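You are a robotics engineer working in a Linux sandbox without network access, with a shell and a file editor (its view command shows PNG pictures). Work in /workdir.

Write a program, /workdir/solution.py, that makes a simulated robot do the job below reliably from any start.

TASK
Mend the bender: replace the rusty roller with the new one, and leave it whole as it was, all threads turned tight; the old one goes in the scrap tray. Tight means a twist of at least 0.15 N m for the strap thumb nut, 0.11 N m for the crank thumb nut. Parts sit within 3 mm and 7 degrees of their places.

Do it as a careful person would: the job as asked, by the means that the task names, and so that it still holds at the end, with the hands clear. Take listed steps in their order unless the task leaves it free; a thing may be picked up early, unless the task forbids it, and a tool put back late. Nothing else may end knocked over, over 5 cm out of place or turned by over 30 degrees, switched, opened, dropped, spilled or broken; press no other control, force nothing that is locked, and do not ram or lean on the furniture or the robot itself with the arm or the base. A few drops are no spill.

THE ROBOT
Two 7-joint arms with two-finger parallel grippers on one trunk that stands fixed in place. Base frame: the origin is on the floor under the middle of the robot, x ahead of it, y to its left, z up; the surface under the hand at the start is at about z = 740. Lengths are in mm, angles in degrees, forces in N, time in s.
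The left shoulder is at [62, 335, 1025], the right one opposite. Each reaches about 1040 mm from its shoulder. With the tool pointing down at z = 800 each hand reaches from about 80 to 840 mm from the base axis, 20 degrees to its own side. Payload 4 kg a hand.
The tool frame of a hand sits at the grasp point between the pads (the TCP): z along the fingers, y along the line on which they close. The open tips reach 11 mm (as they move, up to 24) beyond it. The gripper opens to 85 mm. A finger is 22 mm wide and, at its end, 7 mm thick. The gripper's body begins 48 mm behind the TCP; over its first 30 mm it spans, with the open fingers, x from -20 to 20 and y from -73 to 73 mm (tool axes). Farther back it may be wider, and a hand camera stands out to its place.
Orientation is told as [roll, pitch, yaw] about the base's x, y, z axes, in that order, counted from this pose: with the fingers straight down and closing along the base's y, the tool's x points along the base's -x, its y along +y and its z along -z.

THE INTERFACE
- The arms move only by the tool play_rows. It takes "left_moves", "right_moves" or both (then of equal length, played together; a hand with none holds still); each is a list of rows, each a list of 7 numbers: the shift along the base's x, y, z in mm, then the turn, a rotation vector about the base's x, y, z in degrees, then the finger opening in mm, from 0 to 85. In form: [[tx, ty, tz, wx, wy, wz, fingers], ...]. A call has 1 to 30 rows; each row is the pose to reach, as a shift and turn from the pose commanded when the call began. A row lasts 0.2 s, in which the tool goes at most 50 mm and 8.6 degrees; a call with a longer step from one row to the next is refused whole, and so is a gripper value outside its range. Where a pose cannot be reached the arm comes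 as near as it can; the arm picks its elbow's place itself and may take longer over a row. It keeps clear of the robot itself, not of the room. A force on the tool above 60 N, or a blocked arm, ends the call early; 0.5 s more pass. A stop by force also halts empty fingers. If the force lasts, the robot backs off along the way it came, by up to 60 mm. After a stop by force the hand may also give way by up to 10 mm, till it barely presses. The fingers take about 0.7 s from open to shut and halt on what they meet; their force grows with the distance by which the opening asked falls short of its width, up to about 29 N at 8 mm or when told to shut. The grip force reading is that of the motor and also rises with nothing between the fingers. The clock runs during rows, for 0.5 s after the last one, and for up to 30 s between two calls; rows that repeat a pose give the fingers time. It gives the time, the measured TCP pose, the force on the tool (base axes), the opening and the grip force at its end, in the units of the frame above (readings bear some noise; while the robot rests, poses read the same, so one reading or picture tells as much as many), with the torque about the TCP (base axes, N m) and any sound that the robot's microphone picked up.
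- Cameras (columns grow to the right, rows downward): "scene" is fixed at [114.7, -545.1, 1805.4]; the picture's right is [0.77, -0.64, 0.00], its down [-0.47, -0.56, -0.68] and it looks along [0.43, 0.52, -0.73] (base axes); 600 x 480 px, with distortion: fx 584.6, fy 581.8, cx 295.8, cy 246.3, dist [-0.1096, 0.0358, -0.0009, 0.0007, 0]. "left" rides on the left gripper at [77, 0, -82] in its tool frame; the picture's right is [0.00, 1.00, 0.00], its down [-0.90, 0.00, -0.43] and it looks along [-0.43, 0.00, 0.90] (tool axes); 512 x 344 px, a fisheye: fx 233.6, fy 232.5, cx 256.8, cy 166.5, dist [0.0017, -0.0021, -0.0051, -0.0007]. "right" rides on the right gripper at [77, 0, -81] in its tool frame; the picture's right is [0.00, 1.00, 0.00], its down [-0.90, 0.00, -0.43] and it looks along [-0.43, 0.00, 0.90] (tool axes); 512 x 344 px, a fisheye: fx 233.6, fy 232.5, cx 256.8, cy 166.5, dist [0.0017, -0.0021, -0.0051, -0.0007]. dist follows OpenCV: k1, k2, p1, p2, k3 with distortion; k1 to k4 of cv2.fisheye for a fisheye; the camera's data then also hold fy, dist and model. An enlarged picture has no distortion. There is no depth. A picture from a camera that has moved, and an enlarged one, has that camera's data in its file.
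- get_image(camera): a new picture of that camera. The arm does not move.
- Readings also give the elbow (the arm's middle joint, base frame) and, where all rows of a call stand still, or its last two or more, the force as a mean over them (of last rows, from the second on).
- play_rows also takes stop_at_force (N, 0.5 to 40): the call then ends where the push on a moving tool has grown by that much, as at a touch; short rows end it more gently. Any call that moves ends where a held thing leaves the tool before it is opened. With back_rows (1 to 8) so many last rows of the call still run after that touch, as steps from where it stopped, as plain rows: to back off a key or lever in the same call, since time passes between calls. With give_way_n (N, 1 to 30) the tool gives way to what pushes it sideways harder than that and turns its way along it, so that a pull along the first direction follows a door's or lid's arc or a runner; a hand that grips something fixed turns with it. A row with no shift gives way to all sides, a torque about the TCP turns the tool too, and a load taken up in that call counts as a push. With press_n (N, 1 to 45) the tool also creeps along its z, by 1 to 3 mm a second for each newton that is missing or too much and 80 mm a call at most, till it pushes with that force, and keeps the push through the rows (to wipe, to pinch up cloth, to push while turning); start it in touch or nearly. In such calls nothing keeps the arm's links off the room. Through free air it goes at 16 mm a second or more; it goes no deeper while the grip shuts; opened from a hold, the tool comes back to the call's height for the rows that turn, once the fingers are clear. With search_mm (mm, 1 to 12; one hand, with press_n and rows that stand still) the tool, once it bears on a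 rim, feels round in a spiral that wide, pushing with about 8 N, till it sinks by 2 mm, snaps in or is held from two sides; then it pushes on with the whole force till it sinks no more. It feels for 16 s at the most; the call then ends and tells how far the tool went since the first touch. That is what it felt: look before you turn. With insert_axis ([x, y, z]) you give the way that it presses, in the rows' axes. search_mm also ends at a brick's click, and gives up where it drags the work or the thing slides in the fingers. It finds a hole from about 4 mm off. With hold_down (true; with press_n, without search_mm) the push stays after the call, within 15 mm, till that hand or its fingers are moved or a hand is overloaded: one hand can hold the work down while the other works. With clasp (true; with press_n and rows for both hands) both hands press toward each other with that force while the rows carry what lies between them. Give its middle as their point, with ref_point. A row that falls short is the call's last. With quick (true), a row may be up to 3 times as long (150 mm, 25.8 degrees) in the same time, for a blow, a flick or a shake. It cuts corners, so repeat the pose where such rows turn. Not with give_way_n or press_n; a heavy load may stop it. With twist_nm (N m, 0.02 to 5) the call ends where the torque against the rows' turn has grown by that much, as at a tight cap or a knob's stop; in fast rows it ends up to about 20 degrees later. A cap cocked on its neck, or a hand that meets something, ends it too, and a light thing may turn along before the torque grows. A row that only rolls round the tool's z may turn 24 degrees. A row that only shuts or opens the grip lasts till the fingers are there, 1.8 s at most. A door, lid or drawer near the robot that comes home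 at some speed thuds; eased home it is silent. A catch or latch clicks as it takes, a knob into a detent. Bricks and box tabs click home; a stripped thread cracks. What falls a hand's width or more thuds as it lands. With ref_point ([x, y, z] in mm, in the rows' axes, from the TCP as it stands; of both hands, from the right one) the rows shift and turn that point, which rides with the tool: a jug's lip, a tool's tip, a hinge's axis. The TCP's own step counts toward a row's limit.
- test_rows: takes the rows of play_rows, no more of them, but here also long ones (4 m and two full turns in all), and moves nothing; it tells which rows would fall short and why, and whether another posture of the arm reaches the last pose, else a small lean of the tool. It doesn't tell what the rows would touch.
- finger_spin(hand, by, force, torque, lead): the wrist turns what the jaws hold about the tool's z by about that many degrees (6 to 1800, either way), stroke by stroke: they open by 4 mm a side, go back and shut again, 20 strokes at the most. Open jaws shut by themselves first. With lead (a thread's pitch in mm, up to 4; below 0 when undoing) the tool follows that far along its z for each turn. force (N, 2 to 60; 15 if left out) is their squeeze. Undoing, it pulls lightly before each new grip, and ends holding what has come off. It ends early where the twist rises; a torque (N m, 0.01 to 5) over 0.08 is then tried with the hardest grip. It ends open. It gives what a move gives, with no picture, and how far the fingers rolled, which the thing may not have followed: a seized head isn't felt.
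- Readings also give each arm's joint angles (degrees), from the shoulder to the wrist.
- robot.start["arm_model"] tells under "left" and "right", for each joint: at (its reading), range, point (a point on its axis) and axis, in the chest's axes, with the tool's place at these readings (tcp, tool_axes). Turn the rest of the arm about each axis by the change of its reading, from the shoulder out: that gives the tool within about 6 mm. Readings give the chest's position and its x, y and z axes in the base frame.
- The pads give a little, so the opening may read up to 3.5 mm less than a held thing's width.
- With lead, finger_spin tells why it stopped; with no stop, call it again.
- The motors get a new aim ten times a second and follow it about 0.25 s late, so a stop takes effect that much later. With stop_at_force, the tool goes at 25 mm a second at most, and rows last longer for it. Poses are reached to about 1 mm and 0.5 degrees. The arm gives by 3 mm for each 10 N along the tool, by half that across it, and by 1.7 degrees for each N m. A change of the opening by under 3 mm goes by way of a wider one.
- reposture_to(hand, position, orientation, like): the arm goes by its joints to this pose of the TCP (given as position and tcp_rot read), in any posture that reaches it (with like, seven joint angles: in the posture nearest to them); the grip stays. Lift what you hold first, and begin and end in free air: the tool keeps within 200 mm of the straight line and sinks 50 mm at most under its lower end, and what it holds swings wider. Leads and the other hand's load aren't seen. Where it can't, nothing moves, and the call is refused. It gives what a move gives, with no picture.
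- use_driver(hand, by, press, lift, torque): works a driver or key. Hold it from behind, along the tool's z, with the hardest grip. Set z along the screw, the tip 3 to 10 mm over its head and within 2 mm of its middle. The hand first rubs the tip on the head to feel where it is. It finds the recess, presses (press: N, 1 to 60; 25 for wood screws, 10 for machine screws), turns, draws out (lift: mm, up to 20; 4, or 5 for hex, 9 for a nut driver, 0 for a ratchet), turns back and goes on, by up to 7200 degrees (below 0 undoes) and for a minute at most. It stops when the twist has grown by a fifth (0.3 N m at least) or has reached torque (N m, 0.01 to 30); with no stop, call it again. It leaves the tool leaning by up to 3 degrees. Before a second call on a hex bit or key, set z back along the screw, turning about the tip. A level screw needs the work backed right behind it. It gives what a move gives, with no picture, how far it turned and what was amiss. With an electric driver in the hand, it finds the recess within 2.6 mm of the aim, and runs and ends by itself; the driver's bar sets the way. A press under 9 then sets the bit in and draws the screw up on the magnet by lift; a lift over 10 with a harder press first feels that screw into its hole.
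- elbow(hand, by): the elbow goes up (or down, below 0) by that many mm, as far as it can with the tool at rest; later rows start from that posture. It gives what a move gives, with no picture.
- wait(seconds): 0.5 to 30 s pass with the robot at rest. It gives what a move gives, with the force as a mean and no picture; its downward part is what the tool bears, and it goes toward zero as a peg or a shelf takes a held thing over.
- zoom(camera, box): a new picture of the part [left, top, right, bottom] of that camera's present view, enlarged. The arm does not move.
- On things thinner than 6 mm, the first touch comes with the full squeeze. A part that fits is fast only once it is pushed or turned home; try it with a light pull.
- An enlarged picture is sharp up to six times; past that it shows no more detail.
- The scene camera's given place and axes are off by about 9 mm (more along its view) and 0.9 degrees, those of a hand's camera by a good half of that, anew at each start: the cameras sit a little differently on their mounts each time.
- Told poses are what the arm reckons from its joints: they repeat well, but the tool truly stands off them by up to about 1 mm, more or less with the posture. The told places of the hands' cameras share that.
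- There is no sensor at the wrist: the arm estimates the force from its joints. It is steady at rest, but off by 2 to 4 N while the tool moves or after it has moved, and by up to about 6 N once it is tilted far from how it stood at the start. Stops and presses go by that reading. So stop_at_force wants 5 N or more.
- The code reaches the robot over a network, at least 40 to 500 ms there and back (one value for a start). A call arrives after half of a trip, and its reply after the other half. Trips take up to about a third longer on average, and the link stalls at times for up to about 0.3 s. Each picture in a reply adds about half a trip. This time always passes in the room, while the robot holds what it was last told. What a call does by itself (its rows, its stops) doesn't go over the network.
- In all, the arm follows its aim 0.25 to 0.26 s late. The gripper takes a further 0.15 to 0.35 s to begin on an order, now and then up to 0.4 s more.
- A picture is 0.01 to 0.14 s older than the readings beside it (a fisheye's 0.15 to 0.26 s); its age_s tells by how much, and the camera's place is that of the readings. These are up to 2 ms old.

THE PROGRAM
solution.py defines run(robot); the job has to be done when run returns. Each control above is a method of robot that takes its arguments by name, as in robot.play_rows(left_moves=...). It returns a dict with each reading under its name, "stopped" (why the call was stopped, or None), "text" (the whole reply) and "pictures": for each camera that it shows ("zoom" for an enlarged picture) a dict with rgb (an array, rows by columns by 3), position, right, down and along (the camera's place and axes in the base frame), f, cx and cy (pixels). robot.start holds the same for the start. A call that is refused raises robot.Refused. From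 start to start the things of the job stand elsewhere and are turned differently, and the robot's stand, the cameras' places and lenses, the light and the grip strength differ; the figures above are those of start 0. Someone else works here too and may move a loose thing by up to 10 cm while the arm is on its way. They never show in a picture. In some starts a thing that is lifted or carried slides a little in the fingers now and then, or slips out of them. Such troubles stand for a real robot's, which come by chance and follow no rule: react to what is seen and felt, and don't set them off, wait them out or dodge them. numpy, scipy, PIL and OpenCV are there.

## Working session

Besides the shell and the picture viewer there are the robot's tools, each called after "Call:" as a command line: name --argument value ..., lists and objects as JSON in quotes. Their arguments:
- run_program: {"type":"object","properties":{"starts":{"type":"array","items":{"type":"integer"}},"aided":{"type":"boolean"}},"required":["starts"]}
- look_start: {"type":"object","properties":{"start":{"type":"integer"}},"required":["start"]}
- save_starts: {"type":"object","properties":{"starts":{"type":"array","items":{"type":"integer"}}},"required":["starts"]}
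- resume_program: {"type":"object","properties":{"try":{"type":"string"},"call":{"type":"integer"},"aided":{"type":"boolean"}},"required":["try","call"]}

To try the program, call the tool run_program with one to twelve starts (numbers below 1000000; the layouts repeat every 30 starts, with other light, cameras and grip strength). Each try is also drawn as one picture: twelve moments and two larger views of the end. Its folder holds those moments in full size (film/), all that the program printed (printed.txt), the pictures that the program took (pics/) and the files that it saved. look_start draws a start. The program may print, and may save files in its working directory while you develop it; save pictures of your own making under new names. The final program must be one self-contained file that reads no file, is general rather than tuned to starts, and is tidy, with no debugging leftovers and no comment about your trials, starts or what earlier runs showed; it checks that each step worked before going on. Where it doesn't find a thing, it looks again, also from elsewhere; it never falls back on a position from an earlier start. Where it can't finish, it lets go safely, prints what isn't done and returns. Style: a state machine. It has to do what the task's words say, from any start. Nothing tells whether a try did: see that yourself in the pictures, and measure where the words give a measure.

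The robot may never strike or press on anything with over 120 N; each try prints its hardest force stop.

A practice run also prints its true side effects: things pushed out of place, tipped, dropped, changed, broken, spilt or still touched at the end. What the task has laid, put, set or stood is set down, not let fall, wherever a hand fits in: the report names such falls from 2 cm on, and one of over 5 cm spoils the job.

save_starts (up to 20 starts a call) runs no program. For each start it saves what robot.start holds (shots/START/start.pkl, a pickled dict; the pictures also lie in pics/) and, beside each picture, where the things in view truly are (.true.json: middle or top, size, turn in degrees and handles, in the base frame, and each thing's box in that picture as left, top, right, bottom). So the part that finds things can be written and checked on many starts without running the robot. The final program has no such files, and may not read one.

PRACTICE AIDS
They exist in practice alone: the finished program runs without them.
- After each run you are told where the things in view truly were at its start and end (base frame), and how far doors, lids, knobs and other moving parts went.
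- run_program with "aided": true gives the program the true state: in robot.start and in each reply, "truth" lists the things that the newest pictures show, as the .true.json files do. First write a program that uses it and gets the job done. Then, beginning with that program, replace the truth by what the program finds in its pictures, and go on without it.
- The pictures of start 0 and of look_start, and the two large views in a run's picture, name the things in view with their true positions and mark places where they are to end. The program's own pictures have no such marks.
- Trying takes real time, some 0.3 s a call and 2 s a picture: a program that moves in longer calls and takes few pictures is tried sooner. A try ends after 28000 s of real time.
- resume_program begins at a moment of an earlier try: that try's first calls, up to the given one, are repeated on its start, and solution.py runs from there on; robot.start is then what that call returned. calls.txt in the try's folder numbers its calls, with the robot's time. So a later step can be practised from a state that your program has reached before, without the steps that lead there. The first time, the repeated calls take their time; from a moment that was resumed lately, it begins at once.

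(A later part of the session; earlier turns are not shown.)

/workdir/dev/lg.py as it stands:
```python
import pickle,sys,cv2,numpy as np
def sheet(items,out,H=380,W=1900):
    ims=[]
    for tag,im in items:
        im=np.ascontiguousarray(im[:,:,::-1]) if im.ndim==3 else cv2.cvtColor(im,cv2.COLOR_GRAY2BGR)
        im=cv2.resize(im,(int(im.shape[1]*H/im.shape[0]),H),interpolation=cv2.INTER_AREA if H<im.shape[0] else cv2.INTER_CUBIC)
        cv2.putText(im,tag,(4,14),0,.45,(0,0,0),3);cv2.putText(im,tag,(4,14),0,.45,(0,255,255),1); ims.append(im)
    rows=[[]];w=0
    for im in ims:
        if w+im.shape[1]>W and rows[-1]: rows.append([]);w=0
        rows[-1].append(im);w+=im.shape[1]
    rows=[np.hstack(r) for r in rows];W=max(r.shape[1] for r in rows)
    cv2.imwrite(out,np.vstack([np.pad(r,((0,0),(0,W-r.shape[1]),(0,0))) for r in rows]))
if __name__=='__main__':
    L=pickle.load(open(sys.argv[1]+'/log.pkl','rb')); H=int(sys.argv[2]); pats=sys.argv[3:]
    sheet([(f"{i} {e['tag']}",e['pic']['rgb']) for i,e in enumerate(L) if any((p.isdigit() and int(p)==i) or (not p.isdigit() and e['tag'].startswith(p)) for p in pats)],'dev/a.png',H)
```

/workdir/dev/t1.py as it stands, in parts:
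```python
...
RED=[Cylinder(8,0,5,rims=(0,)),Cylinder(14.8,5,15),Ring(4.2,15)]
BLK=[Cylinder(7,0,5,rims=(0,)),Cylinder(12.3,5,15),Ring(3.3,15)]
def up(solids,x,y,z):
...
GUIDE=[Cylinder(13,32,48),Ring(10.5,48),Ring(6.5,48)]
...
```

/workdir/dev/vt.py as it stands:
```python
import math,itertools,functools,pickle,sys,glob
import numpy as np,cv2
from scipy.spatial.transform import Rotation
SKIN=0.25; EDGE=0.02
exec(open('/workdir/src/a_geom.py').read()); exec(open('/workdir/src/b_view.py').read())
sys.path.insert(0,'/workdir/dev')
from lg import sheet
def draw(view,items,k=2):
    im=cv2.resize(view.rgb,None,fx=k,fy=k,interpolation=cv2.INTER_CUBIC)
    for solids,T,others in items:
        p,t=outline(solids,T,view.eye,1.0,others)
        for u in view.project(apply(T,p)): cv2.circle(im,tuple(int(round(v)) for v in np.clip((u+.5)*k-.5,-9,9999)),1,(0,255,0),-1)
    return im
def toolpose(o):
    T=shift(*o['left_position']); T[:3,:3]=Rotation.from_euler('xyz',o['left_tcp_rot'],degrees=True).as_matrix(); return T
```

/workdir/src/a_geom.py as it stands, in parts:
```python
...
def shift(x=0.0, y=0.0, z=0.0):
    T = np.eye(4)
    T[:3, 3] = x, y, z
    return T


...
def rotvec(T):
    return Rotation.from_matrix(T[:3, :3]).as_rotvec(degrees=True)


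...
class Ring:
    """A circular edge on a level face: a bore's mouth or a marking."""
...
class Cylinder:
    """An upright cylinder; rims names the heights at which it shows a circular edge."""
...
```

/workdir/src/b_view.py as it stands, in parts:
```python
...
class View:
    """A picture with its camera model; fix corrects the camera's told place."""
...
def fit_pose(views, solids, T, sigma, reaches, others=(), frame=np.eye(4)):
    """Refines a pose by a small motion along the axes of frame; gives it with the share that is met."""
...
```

```bash
cd /workdir && python3 - <<'E'
import pickle
L=pickle.load(open('runs/012_start4/log.pkl','rb'))
print([(i,e['tag']) for i,e in enumerate(L)])
print(L[0]['truth'])
print({k:(v if k!='rgb' else v.shape) for k,v in L[0]['pic'].items()})
print(L[0]['o'])
E
python3 dev/lg.py runs/012_start4 370 overview cal top bare end
```

```text
[(0, 'overview'), (1, 'cal wide'), (2, 'cal'), (3, 'cal wide'), (4, 'cal'), (5, 'cal wide'), (6, 'cal'), (7, 'hand off'), (8, 'hand carried'), (9, 'wide bender crank'), (10, 'top bender crank'), (11, 'hand picked'), (12, 'hand carried'), (13, 'hand off'), (14, 'hand carried'), (15, 'hand off'), (16, 'hand carried'), (17, 'wide top strap'), (18, 'top top strap'), (19, 'hand picked'), (20, 'hand carried'), (21, 'wide rusty roller'), (22, 'top rusty roller'), (23, 'hand picked'), (24, 'tray'), (25, 'hand carried'), (26, 'tray done'), (27, 'bare'), (28, 'bare wide'), (29, 'wide new roller'), (30, 'top new roller'), (31, 'hand picked'), (32, 'hand before'), (33, 'hand seated'), (34, 'wide top strap'), (35, 'top top strap'), (36, 'hand picked'), (37, 'hand before'), (38, 'hand seated'), (39, 'wide strap thumb nut'), (40, 'top strap thumb nut'), (41, 'hand picked'), (42, 'hand before'), (43, 'hand touch'),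 (44, 'wide strap thumb nut'), (45, 'wide strap thumb nut'), (46, 'top strap thumb nut'), (47, 'hand picked'), (48, 'hand before'), (49, 'hand touch'), (50, 'wide strap thumb nut'), (51, 'wide bender crank'), (52, 'top bender crank'), (53, 'hand picked'), (54, 'hand before'), (55, 'hand seated'), (56, 'wide crank thumb nut'), (57, 'top crank thumb nut'), (58, 'hand picked'), (59, 'hand before'), (60, 'hand touch'), (61, 'wide crank thumb nut'), (62, 'end'), (63, 'wide bender crank')]
[{'name': 'guide roller', 'centre': [514.0, 190.0, 780.0], 'size': [26.0, 26.0, 16.0], 'yaw': -90.0, 'tilt': 0, 'foot_top_z': [772.0, 788.0]}, {'name': 'guide roller', 'centre': [514.0, 130.0, 780.0], 'size': [26.0, 26.0, 16.0], 'yaw': -90.0, 'tilt': 0, 'foot_top_z': [772.0, 788.0]}, {'name': 'new roller', 'centre': [621.0, 337.0, 766.0], 'size': [36.0, 36.0, 52.0], 'yaw': -89.0, 'tilt': 0, 'foot_top_z': [740.0, 792.0]}, {'name': 'top strap', 'centre': [546.0, 160.0, 798.0], 'size': [142.0, 30.0, 8.0], 'yaw': -90.0, 'tilt': 0, 'foot_top_z': [794.0, 802.0]}, {'name': 'bender crank', 'centre': [516.0, 160.0, 843.0], 'size': [83.0, 24.0, 40.0], 'yaw': 180.0, 'tilt': 1, 'foot_top_z': [822.0, 864.0]}, {'name': 'strap thumb nut', 'centre': [546.0, 218.0, 809.0], 'size': [25.0, 25.0, 15.0], 'yaw': -90.0, 'tilt': 0, 'foot_top_z': [802.0, 817.0]}, {'name': 'strap thumb nut', 'centre': [546.0, 102.0, 809.0], 'size': [25.0, 25.0, 15.0], 'yaw': -90.0, 'tilt': 0, 'foot_top_z': [802.0, 817.0]}, {'name': 'crank thumb nut', 'centre': [546.0, 160.0, 846.0], 'size': [30.0, 30.0, 15.0], 'yaw': -90.0, 'tilt': 0, 'foot_top_z': [838.0, 853.0]}, {'name': 'rusty roller', 'centre': [546.0, 160.0, 798.0], 'size': [36.0, 36.0, 52.0], 'yaw': -90.0, 'tilt': 0, 'foot_top_z': [772.0, 824.0]}, {'name': 'tray', 'top': [606.0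, -75.0, 744.0], 'size': [104.0, 104.0], 'yaw': -74.0}, {'name': 'leaflet', 'centre': [848.0, 141.0, 873.0], 'size': [420.0, 193.0, 265.0], 'yaw': -92.0, 'tilt': 0, 'foot_top_z': [740.0, 1005.0]}, {'name': 'scrap tray', 'centre': [606.0, -75.0, 755.0], 'size': [110.0, 110.0, 30.0], 'yaw': -74.0, 'tilt': 0, 'foot_top_z': [740.0, 770.0]}]
{'position': array([ 580.6,  177.8, 1141.7]), 'right': array([-0.2895, -0.9571, -0.0048]), 'down': array([-0.8632,  0.2589,  0.4335]), 'along': array([-0.4137,  0.1296, -0.9012]), 'f': 233.6, 'cx': 256.8, 'cy': 166.5, 'fy': 232.5, 'dist': array([ 0.0017, -0.0021, -0.0051, -0.0007]), 'model': 'fisheye', 'age_s': 0.208, 'rgb': (344, 512, 3)}
{'left_position': [505.9, 199.8, 1060.2], 'left_tcp_rot': [-0.2, -0.2, 163.1], 'left_ft_force': [0.2, 0.7, 2.3], 'left_torque': [0.21, 0.1, 0.06], 'left_grip_width': 85.3, 'left_grip_force': 0.0, 'left_joint angles': [15.5, 21.6, -1.2, 76.9, 0.7, 81.7, 0.2], 'left_elbow': [210.9, 294.1, 1416.1]}
```

View /workdir/dev/a.png

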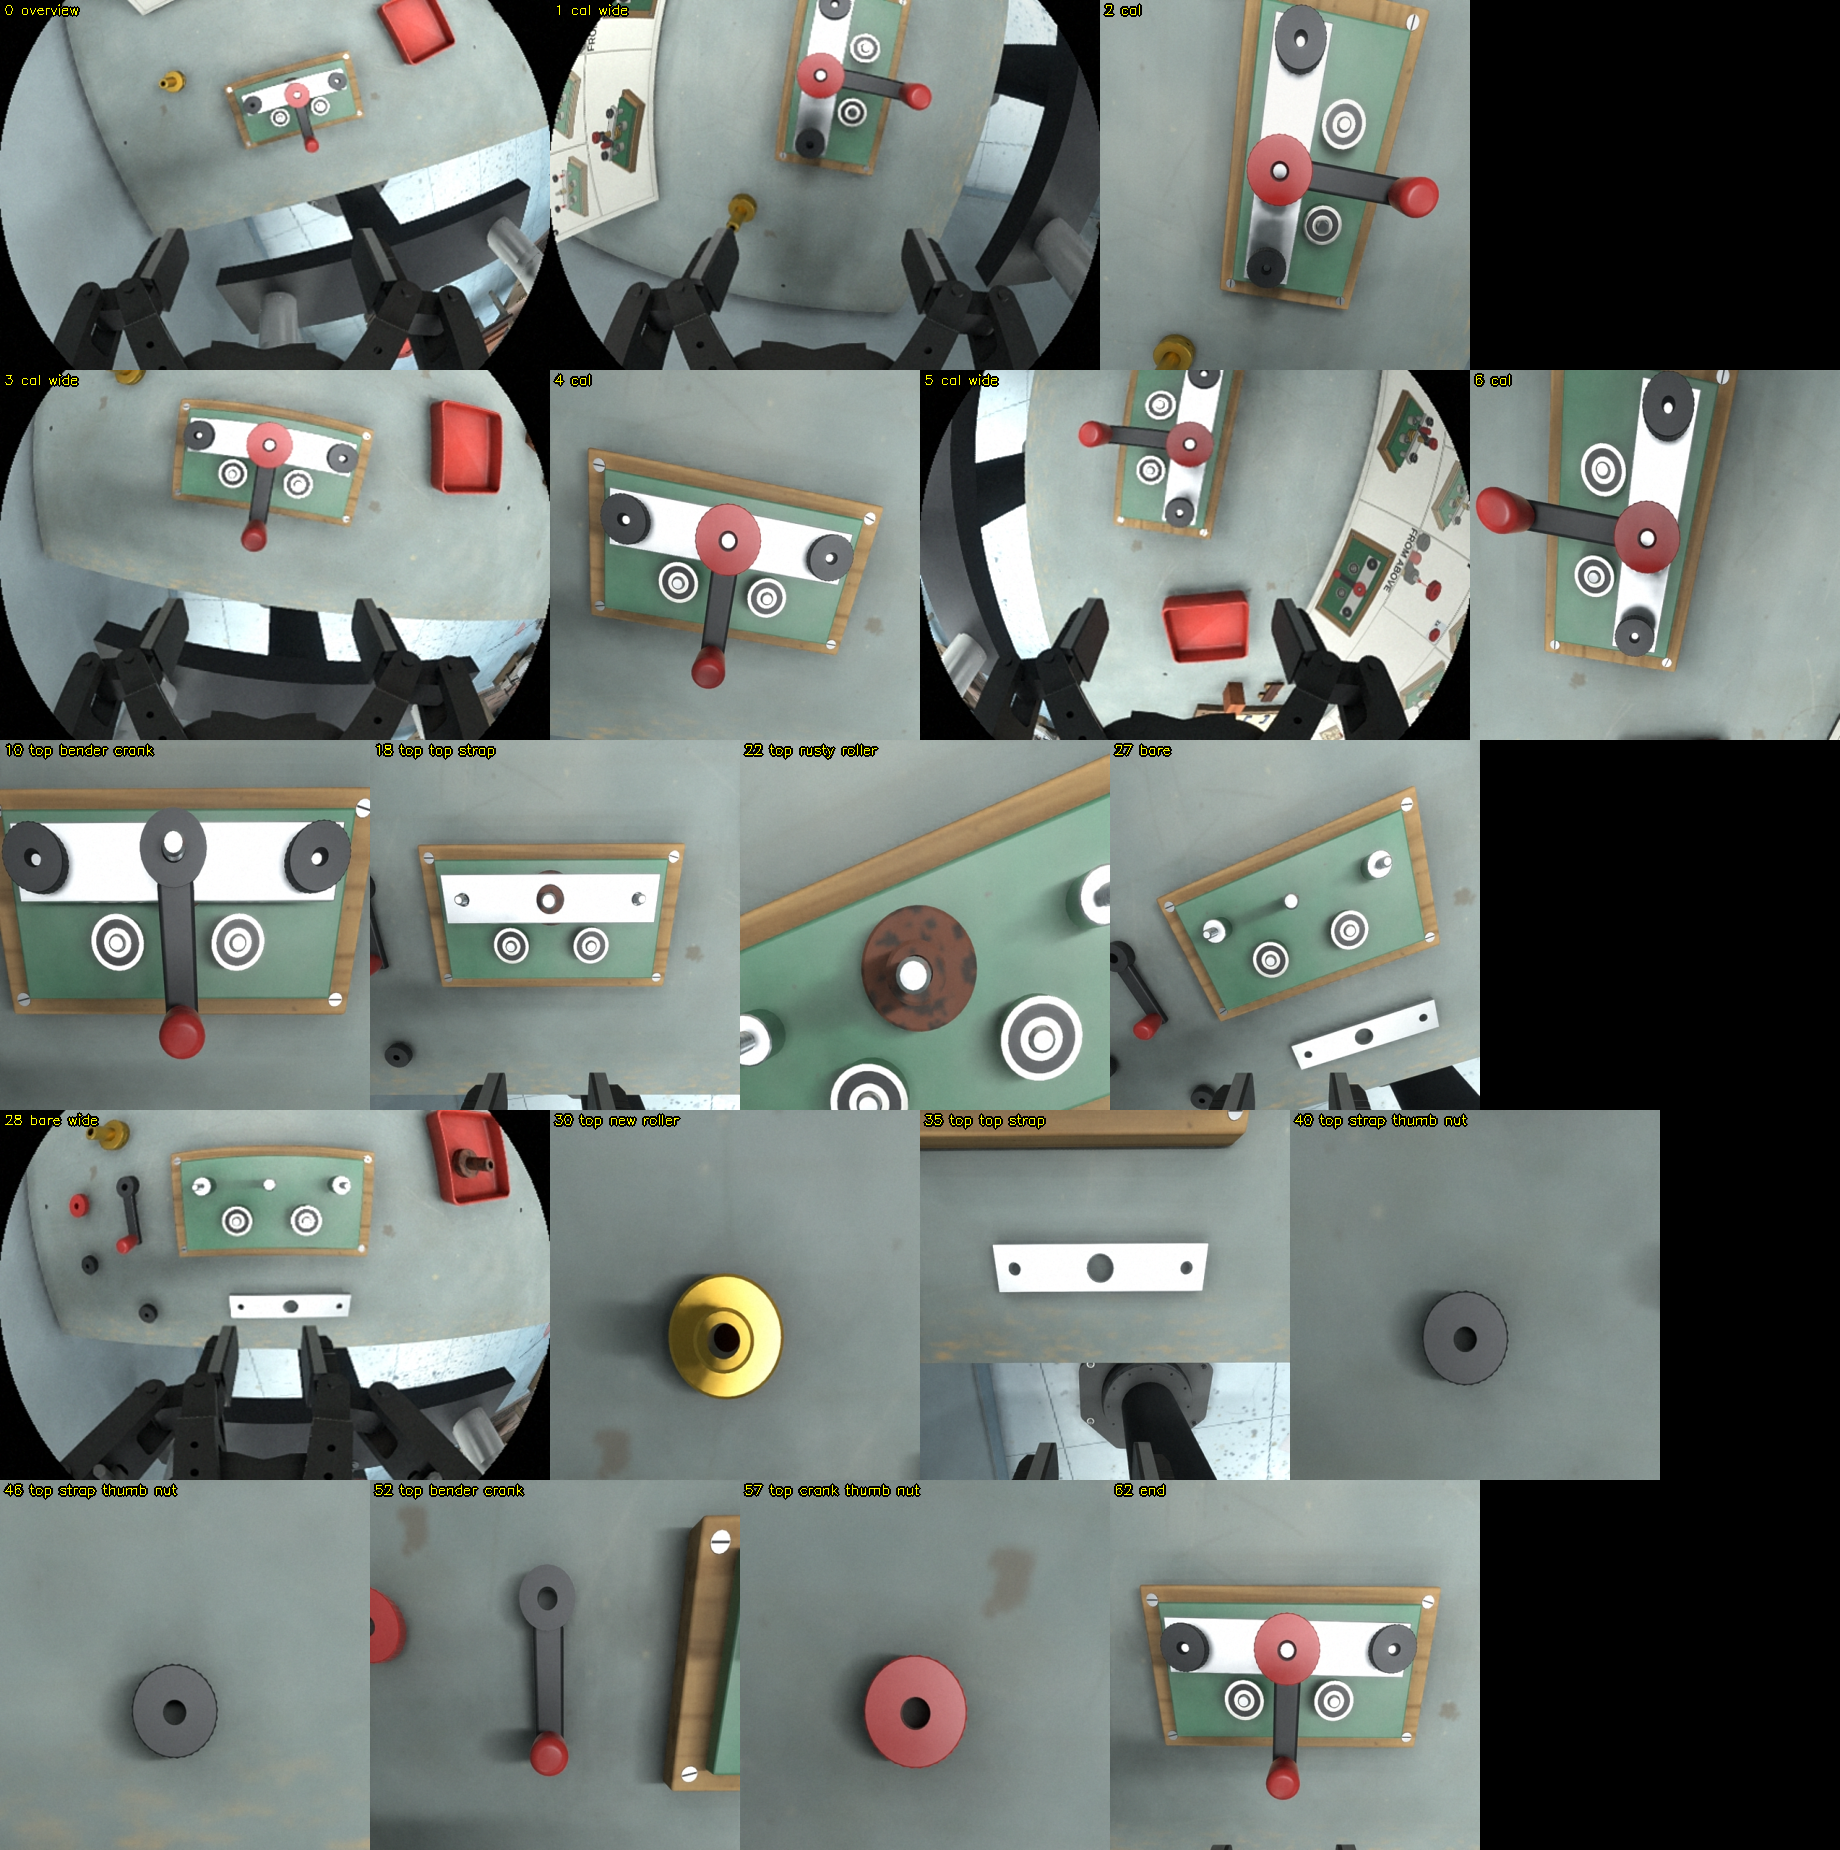

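```bash
cd /workdir && python3 dev/lg.py runs/012_start4 370 7 8 11 12 13 19 20 23 25 31 32 33 36 37 38 41 42 43 53 54 55 58 59 60
```

```text
(no output)
```

View /workdir/dev/a.png

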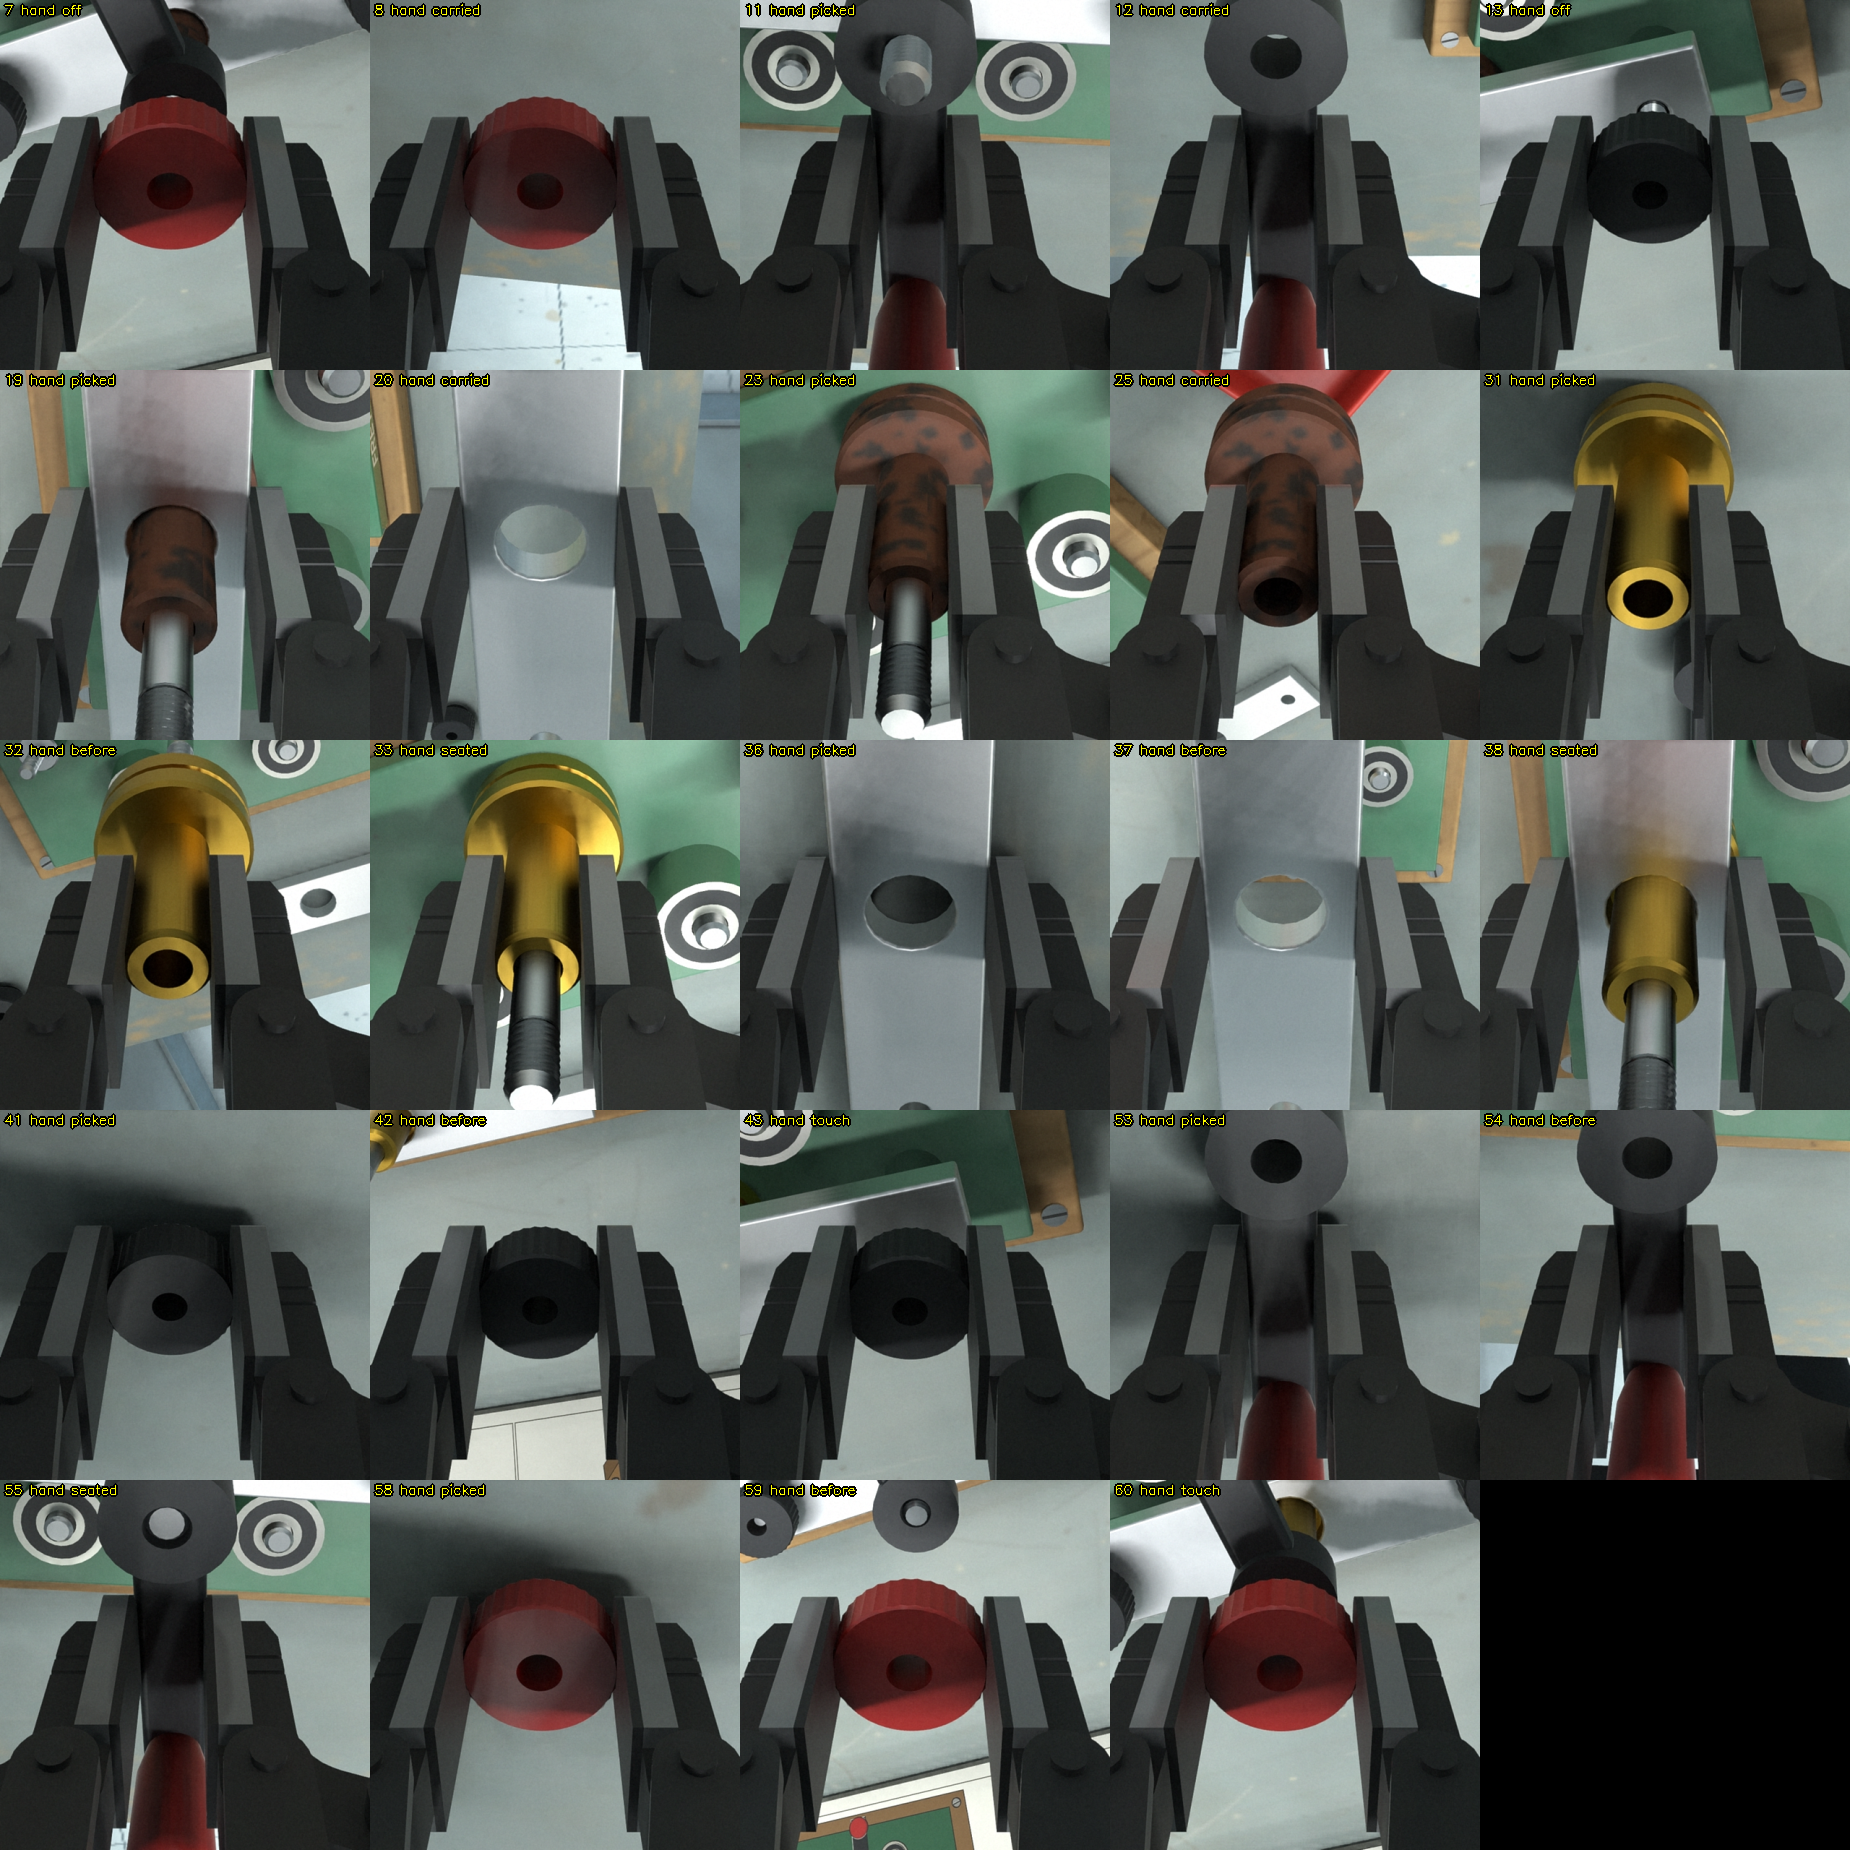

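```bash
cd /workdir && python3 - <<'E'
import pickle,numpy as np
for s in range(30):
    o=pickle.load(open(f'shots/{s}/start.pkl','rb'))
    print(s,o['left_position'],o['left_tcp_rot'][2],o['left_joint angles'][6],o['right_position'],o['right_joint angles'][6]) if s%3==0 else None
m=o['arm_model']['left']; print(m)
print([k for k in o])
E
grep -n -i -A3 "new roller" runs/012_start1/printed.txt | head -60; grep -E "pull|want" runs/012_start4/printed.txt | cut -c1-170
```

```text
0 [466.5, 396.2, 1027.9] 0.0 -157.2 [373.9, -41.6, 1129.7] 136.4
3 [462.3, 284.9, 1039.9] 0.0 166.5 [454.1, -75.2, 1051.4] 139.6
6 [462.9, 284.5, 1064.6] 0.0 170.8 [438.2, -139.7, 1124.5] 144.9
9 [439.3, 447.0, 1062.2] 0.0 -157.1 [375.5, -27.7, 1113.8] 136.6
12 [380.1, 259.1, 1124.8] 0.1 165.3 [375.1, -36.0, 1061.2] 135.4
15 [510.5, 328.6, 1090.1] -0.2 -161.4 [428.7, -167.0, 1069.4] 143.5
18 [386.6, 248.1, 1126.0] -0.1 164.4 [440.8, -131.3, 1116.2] 142.9
21 [441.1, 317.2, 1118.5] 0.0 -169.7 [446.4, -109.6, 1086.0] 142.4
24 [498.6, 379.4, 1097.2] -0.1 -155.6 [447.9, -104.8, 1039.9] 138.7
27 [418.2, 191.1, 1127.8] 0.1 154.6 [431.0, -160.4, 1118.7] 147.1
{'at': [28.27, 22.0, 66.04, 88.52, -20.31, 82.66, -141.2], 'range': [[-175.0, 175.0], [-126.0, 126.0], [-175.0, 175.0], [2.0, 145.0], [-175.0, 175.0], [-117.0, 117.0], [-175.0, 175.0]], 'point': [[60.0, 330.0, -128.4], [62.5, 334.7, 0.0], [135.0, 303.0, 195.1], [207.9, 260.8, 387.9], [372.5, 385.6, 359.0], [454.5, 451.3, 345.5], [454.7, 450.8, 178.0]], 'axis': [[0.0, 0.0, -1.0], [0.4737, 0.8807, 0.0], [0.3299, -0.1775, 0.9272], [-0.5538, 0.759, 0.3423], [0.7728, 0.6216, -0.1282], [-0.627, 0.779, -0.0021], [0.0009, -0.0019, -1.0]], 'slides': [False, False, False, False, False, False, False], 'tcp': [454.9, 450.5, 36.0], 'tool_axes': [[-1.0, -0.0004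, -0.0009], [-0.0004, 1.0, -0.0019], [0.0009, -0.0019, -1.0]]}
['stopped', 'text', 't', 'left_position', 'left_tcp_rot', 'left_ft_force', 'left_torque', 'left_grip_width', 'left_grip_force', 'left_joint angles', 'left_elbow', 'right_position', 'right_tcp_rot', 'right_ft_force', 'right_torque', 'right_grip_width', 'right_grip_force', 'right_joint angles', 'right_elbow', 'chest position', 'chest axes', 'pictures', 'arm_model']
48:     new roller [417.0, 27.0, 766.0] 1.0 0 [740.0, 792.0]
49:    inhand picked new roller [417.0, 27.0, 766.0] 1.0 0 [740.0, 792.0]
50-      rel [ -0.1  -0.1 -27.8] 15.6
51:    inhand before new roller [354.0, 65.0, 766.0] -26.0 0 [740.0, 792.0]
52-      rel [-192.7  -45.3 -164.1] 0.0
53-roller want 826 got [546.0, 110.4, 872.5] [-1.6, -0.5, 1.7] True
54-search 466.7 [543.6, 110.7, 872.7] [0.3, 0.7, 154.9] F [1.63, -2.1, 8.03] T [-0.04, 0.17, -0.07] w 0.0 35.7 j7 -1.3 el [307, 238, 1352] ['the left tool went since the first touch: [-2.5, 0.3, 0.0]']
--
56:    inhand seated new roller [354.0, 65.0, 766.0] -26.0 0 [740.0, 792.0]
57-      rel [-189.5  -45.6 -106.8] 0.0
58-     top strap [406.0, 170.0, 744.0] -90.0 0 [740.0, 748.0]
59-    inhand picked top strap [406.0, 170.0, 744.0] -90.0 0 [740.0, 748.0]
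pull 39.4 [545.8, 159.7, 866.2] [0.0, -0.2, -19.9] F [0.9, -0.2, -5.1] T [0.23, 0.05, 0.03] w 29.9 40.1 j7 -133.3 el [266, 23, 1226] 
put crank thumb nut want 767 got [545.8, 400.2, 766.7] [-0.2, -0.6, 2.6] True
put bender crank want 766 got [526.6, 320.1, 765.2] [-1.1, -0.3, 2.7] True
pull 168.2 [545.9, 217.7, 829.0] [-0.2, -0.2, -13.8] F [1.1, -0.2, -5.4] T [-0.07, 0.27, 0.22] w 24.7 39.6 j7 -131.5 el [296, 52, 1233] 
put strap thumb nut want 766.5 got [466.8, 400.1, 766.1] [0.5, -0.5, 1.7] True
pull 279.0 [545.8, 102.2, 829.8] [-0.2, 0.0, -25.7] F [2.1, -0.9, -5.4] T [0.4, 0.15, -0.14] w 24.7 40.4 j7 -132.8 el [255, -8, 1182] 
put strap thumb nut want 766.5 got [395.8, 320.3, 764.1] [-0.5, 0.4, 2.1] True
put top strap want 765 got [406.3, 140.2, 764.7] [-0.6, 0.2, 2.2] True
put rusty roller want 798 got [594.1, -66.2, 798.7] [-0.2, -0.6, 1.4] True
roller want 826 got [545.3, 159.7, 825.7] [-0.3, 0.2, 1.9] True
strap want 819 got [546.3, 160.7, 818.6] [0.6, -0.8, 2.5] True
strap thumb nut want 835 got [546.1, 218.5, 837.9] [-0.1, -1.6, 2.3] True
strap thumb nut want 835 got [545.9, 102.5, 838.2] [-0.2, -0.9, 3.4] True
crank want 849.5 got [516.9, 158.0, 876.9] [1.7, -0.2, 2.7] True
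crank thumb nut want 873 got [545.5, 160.1, 875.2] [-1.1, -0.8, 2.3] True
```

```bash
cd /workdir && cat > dev/t2.py <<'E'
from t1 import *
def load(s):
    L=pickle.load(open(f'../runs/012_start{s}/log.pkl','rb')); fix,T=pickle.load(open(f'cal{s}.pkl','rb')); return L,fix,T
def fingers(w): return [Box((-11,w/2-1,-23.8),(11,w/2+16,60)),Box((-11,-w/2-16,-23.8),(11,-w/2+1,60))]
ROL=[Cylinder(18,0,6),Cylinder(18,10,16),Cylinder(7.9,16,50.5,rims=(50.5,)),Ring(7,52),Ring(4.3,52)]
STR=[Box((-71,-15,0),(71,15,8)),Ring(8.5,8),Ring(3.5,8,58),Ring(3.5,8,-58)]
CRK=[Cylinder(12,0,14),Ring(4.5,14),Box((11,-7,3),(68,7,11)),Cylinder(8,11,38,60,rims=(38,))]
BARE=up(GUIDE,-32.5,30,0)+up(GUIDE,-32.5,-30,0)+[Cylinder(4,32,109,rims=()),Ring(3,110)]+[s for y in (-58,58) for s in (Cylinder(8,32,54,0,y),Cylinder(3,54,73,0,y,rims=()),Ring(2.2,74,0,y))]
if __name__=='__main__':
  out=[]
  L,fix,T=load(4)
  for i,mod,G in ((31,ROL,shift(0,0,-54)),(37,STR,shift(0,0,-25)),(12,CRK,shift(-30,0,-25.5)),(8,RED,shift(0,0,-27)),(42,BLK,shift(0,0,-26.5))):
    e=L[i]; v=View(e['pic'],fix); H=toolpose(e['o']); oth=[(fingers(e['o']['left_grip_width']),H)]
    P,met=fit_pose([v],mod,H@G,[4,1,4,1,5,1],[2,1.5,1,.7,.5,.5],oth,frame=np.diag([1.,1,1,1])@shift(*-H[:3,3])@H)
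    g=np.linalg.inv(H)@P; print(i,g[:3,3].round(2),rotvec(g).round(1),round(met,2))
    out.append((str(i),draw(v,[(mod,P,oth)])))
  v=View(L[27]['pic'],fix); out.append(('bare',draw(v,[(BARE,T,())])))
  sheet(out,'a.png',630)
E
cd dev && python3 t2.py
```

```text
31 [ -0.27  -0.13 -53.1 ] [ 0.1 -0.6  0. ] 0.81
37 [  2.91  -0.38 -27.22] [ 0.  -0.9  0. ] 0.89
12 [-29.51  -1.44 -25.01] [0.1 2.  0.1] 0.93
8 [  0.23  -0.37 -27.37] [ 0.   1.3 -0. ] 0.99
42 [ -0.03  -0.34 -26.71] [ 0.1  0.5 -0. ] 0.6
```

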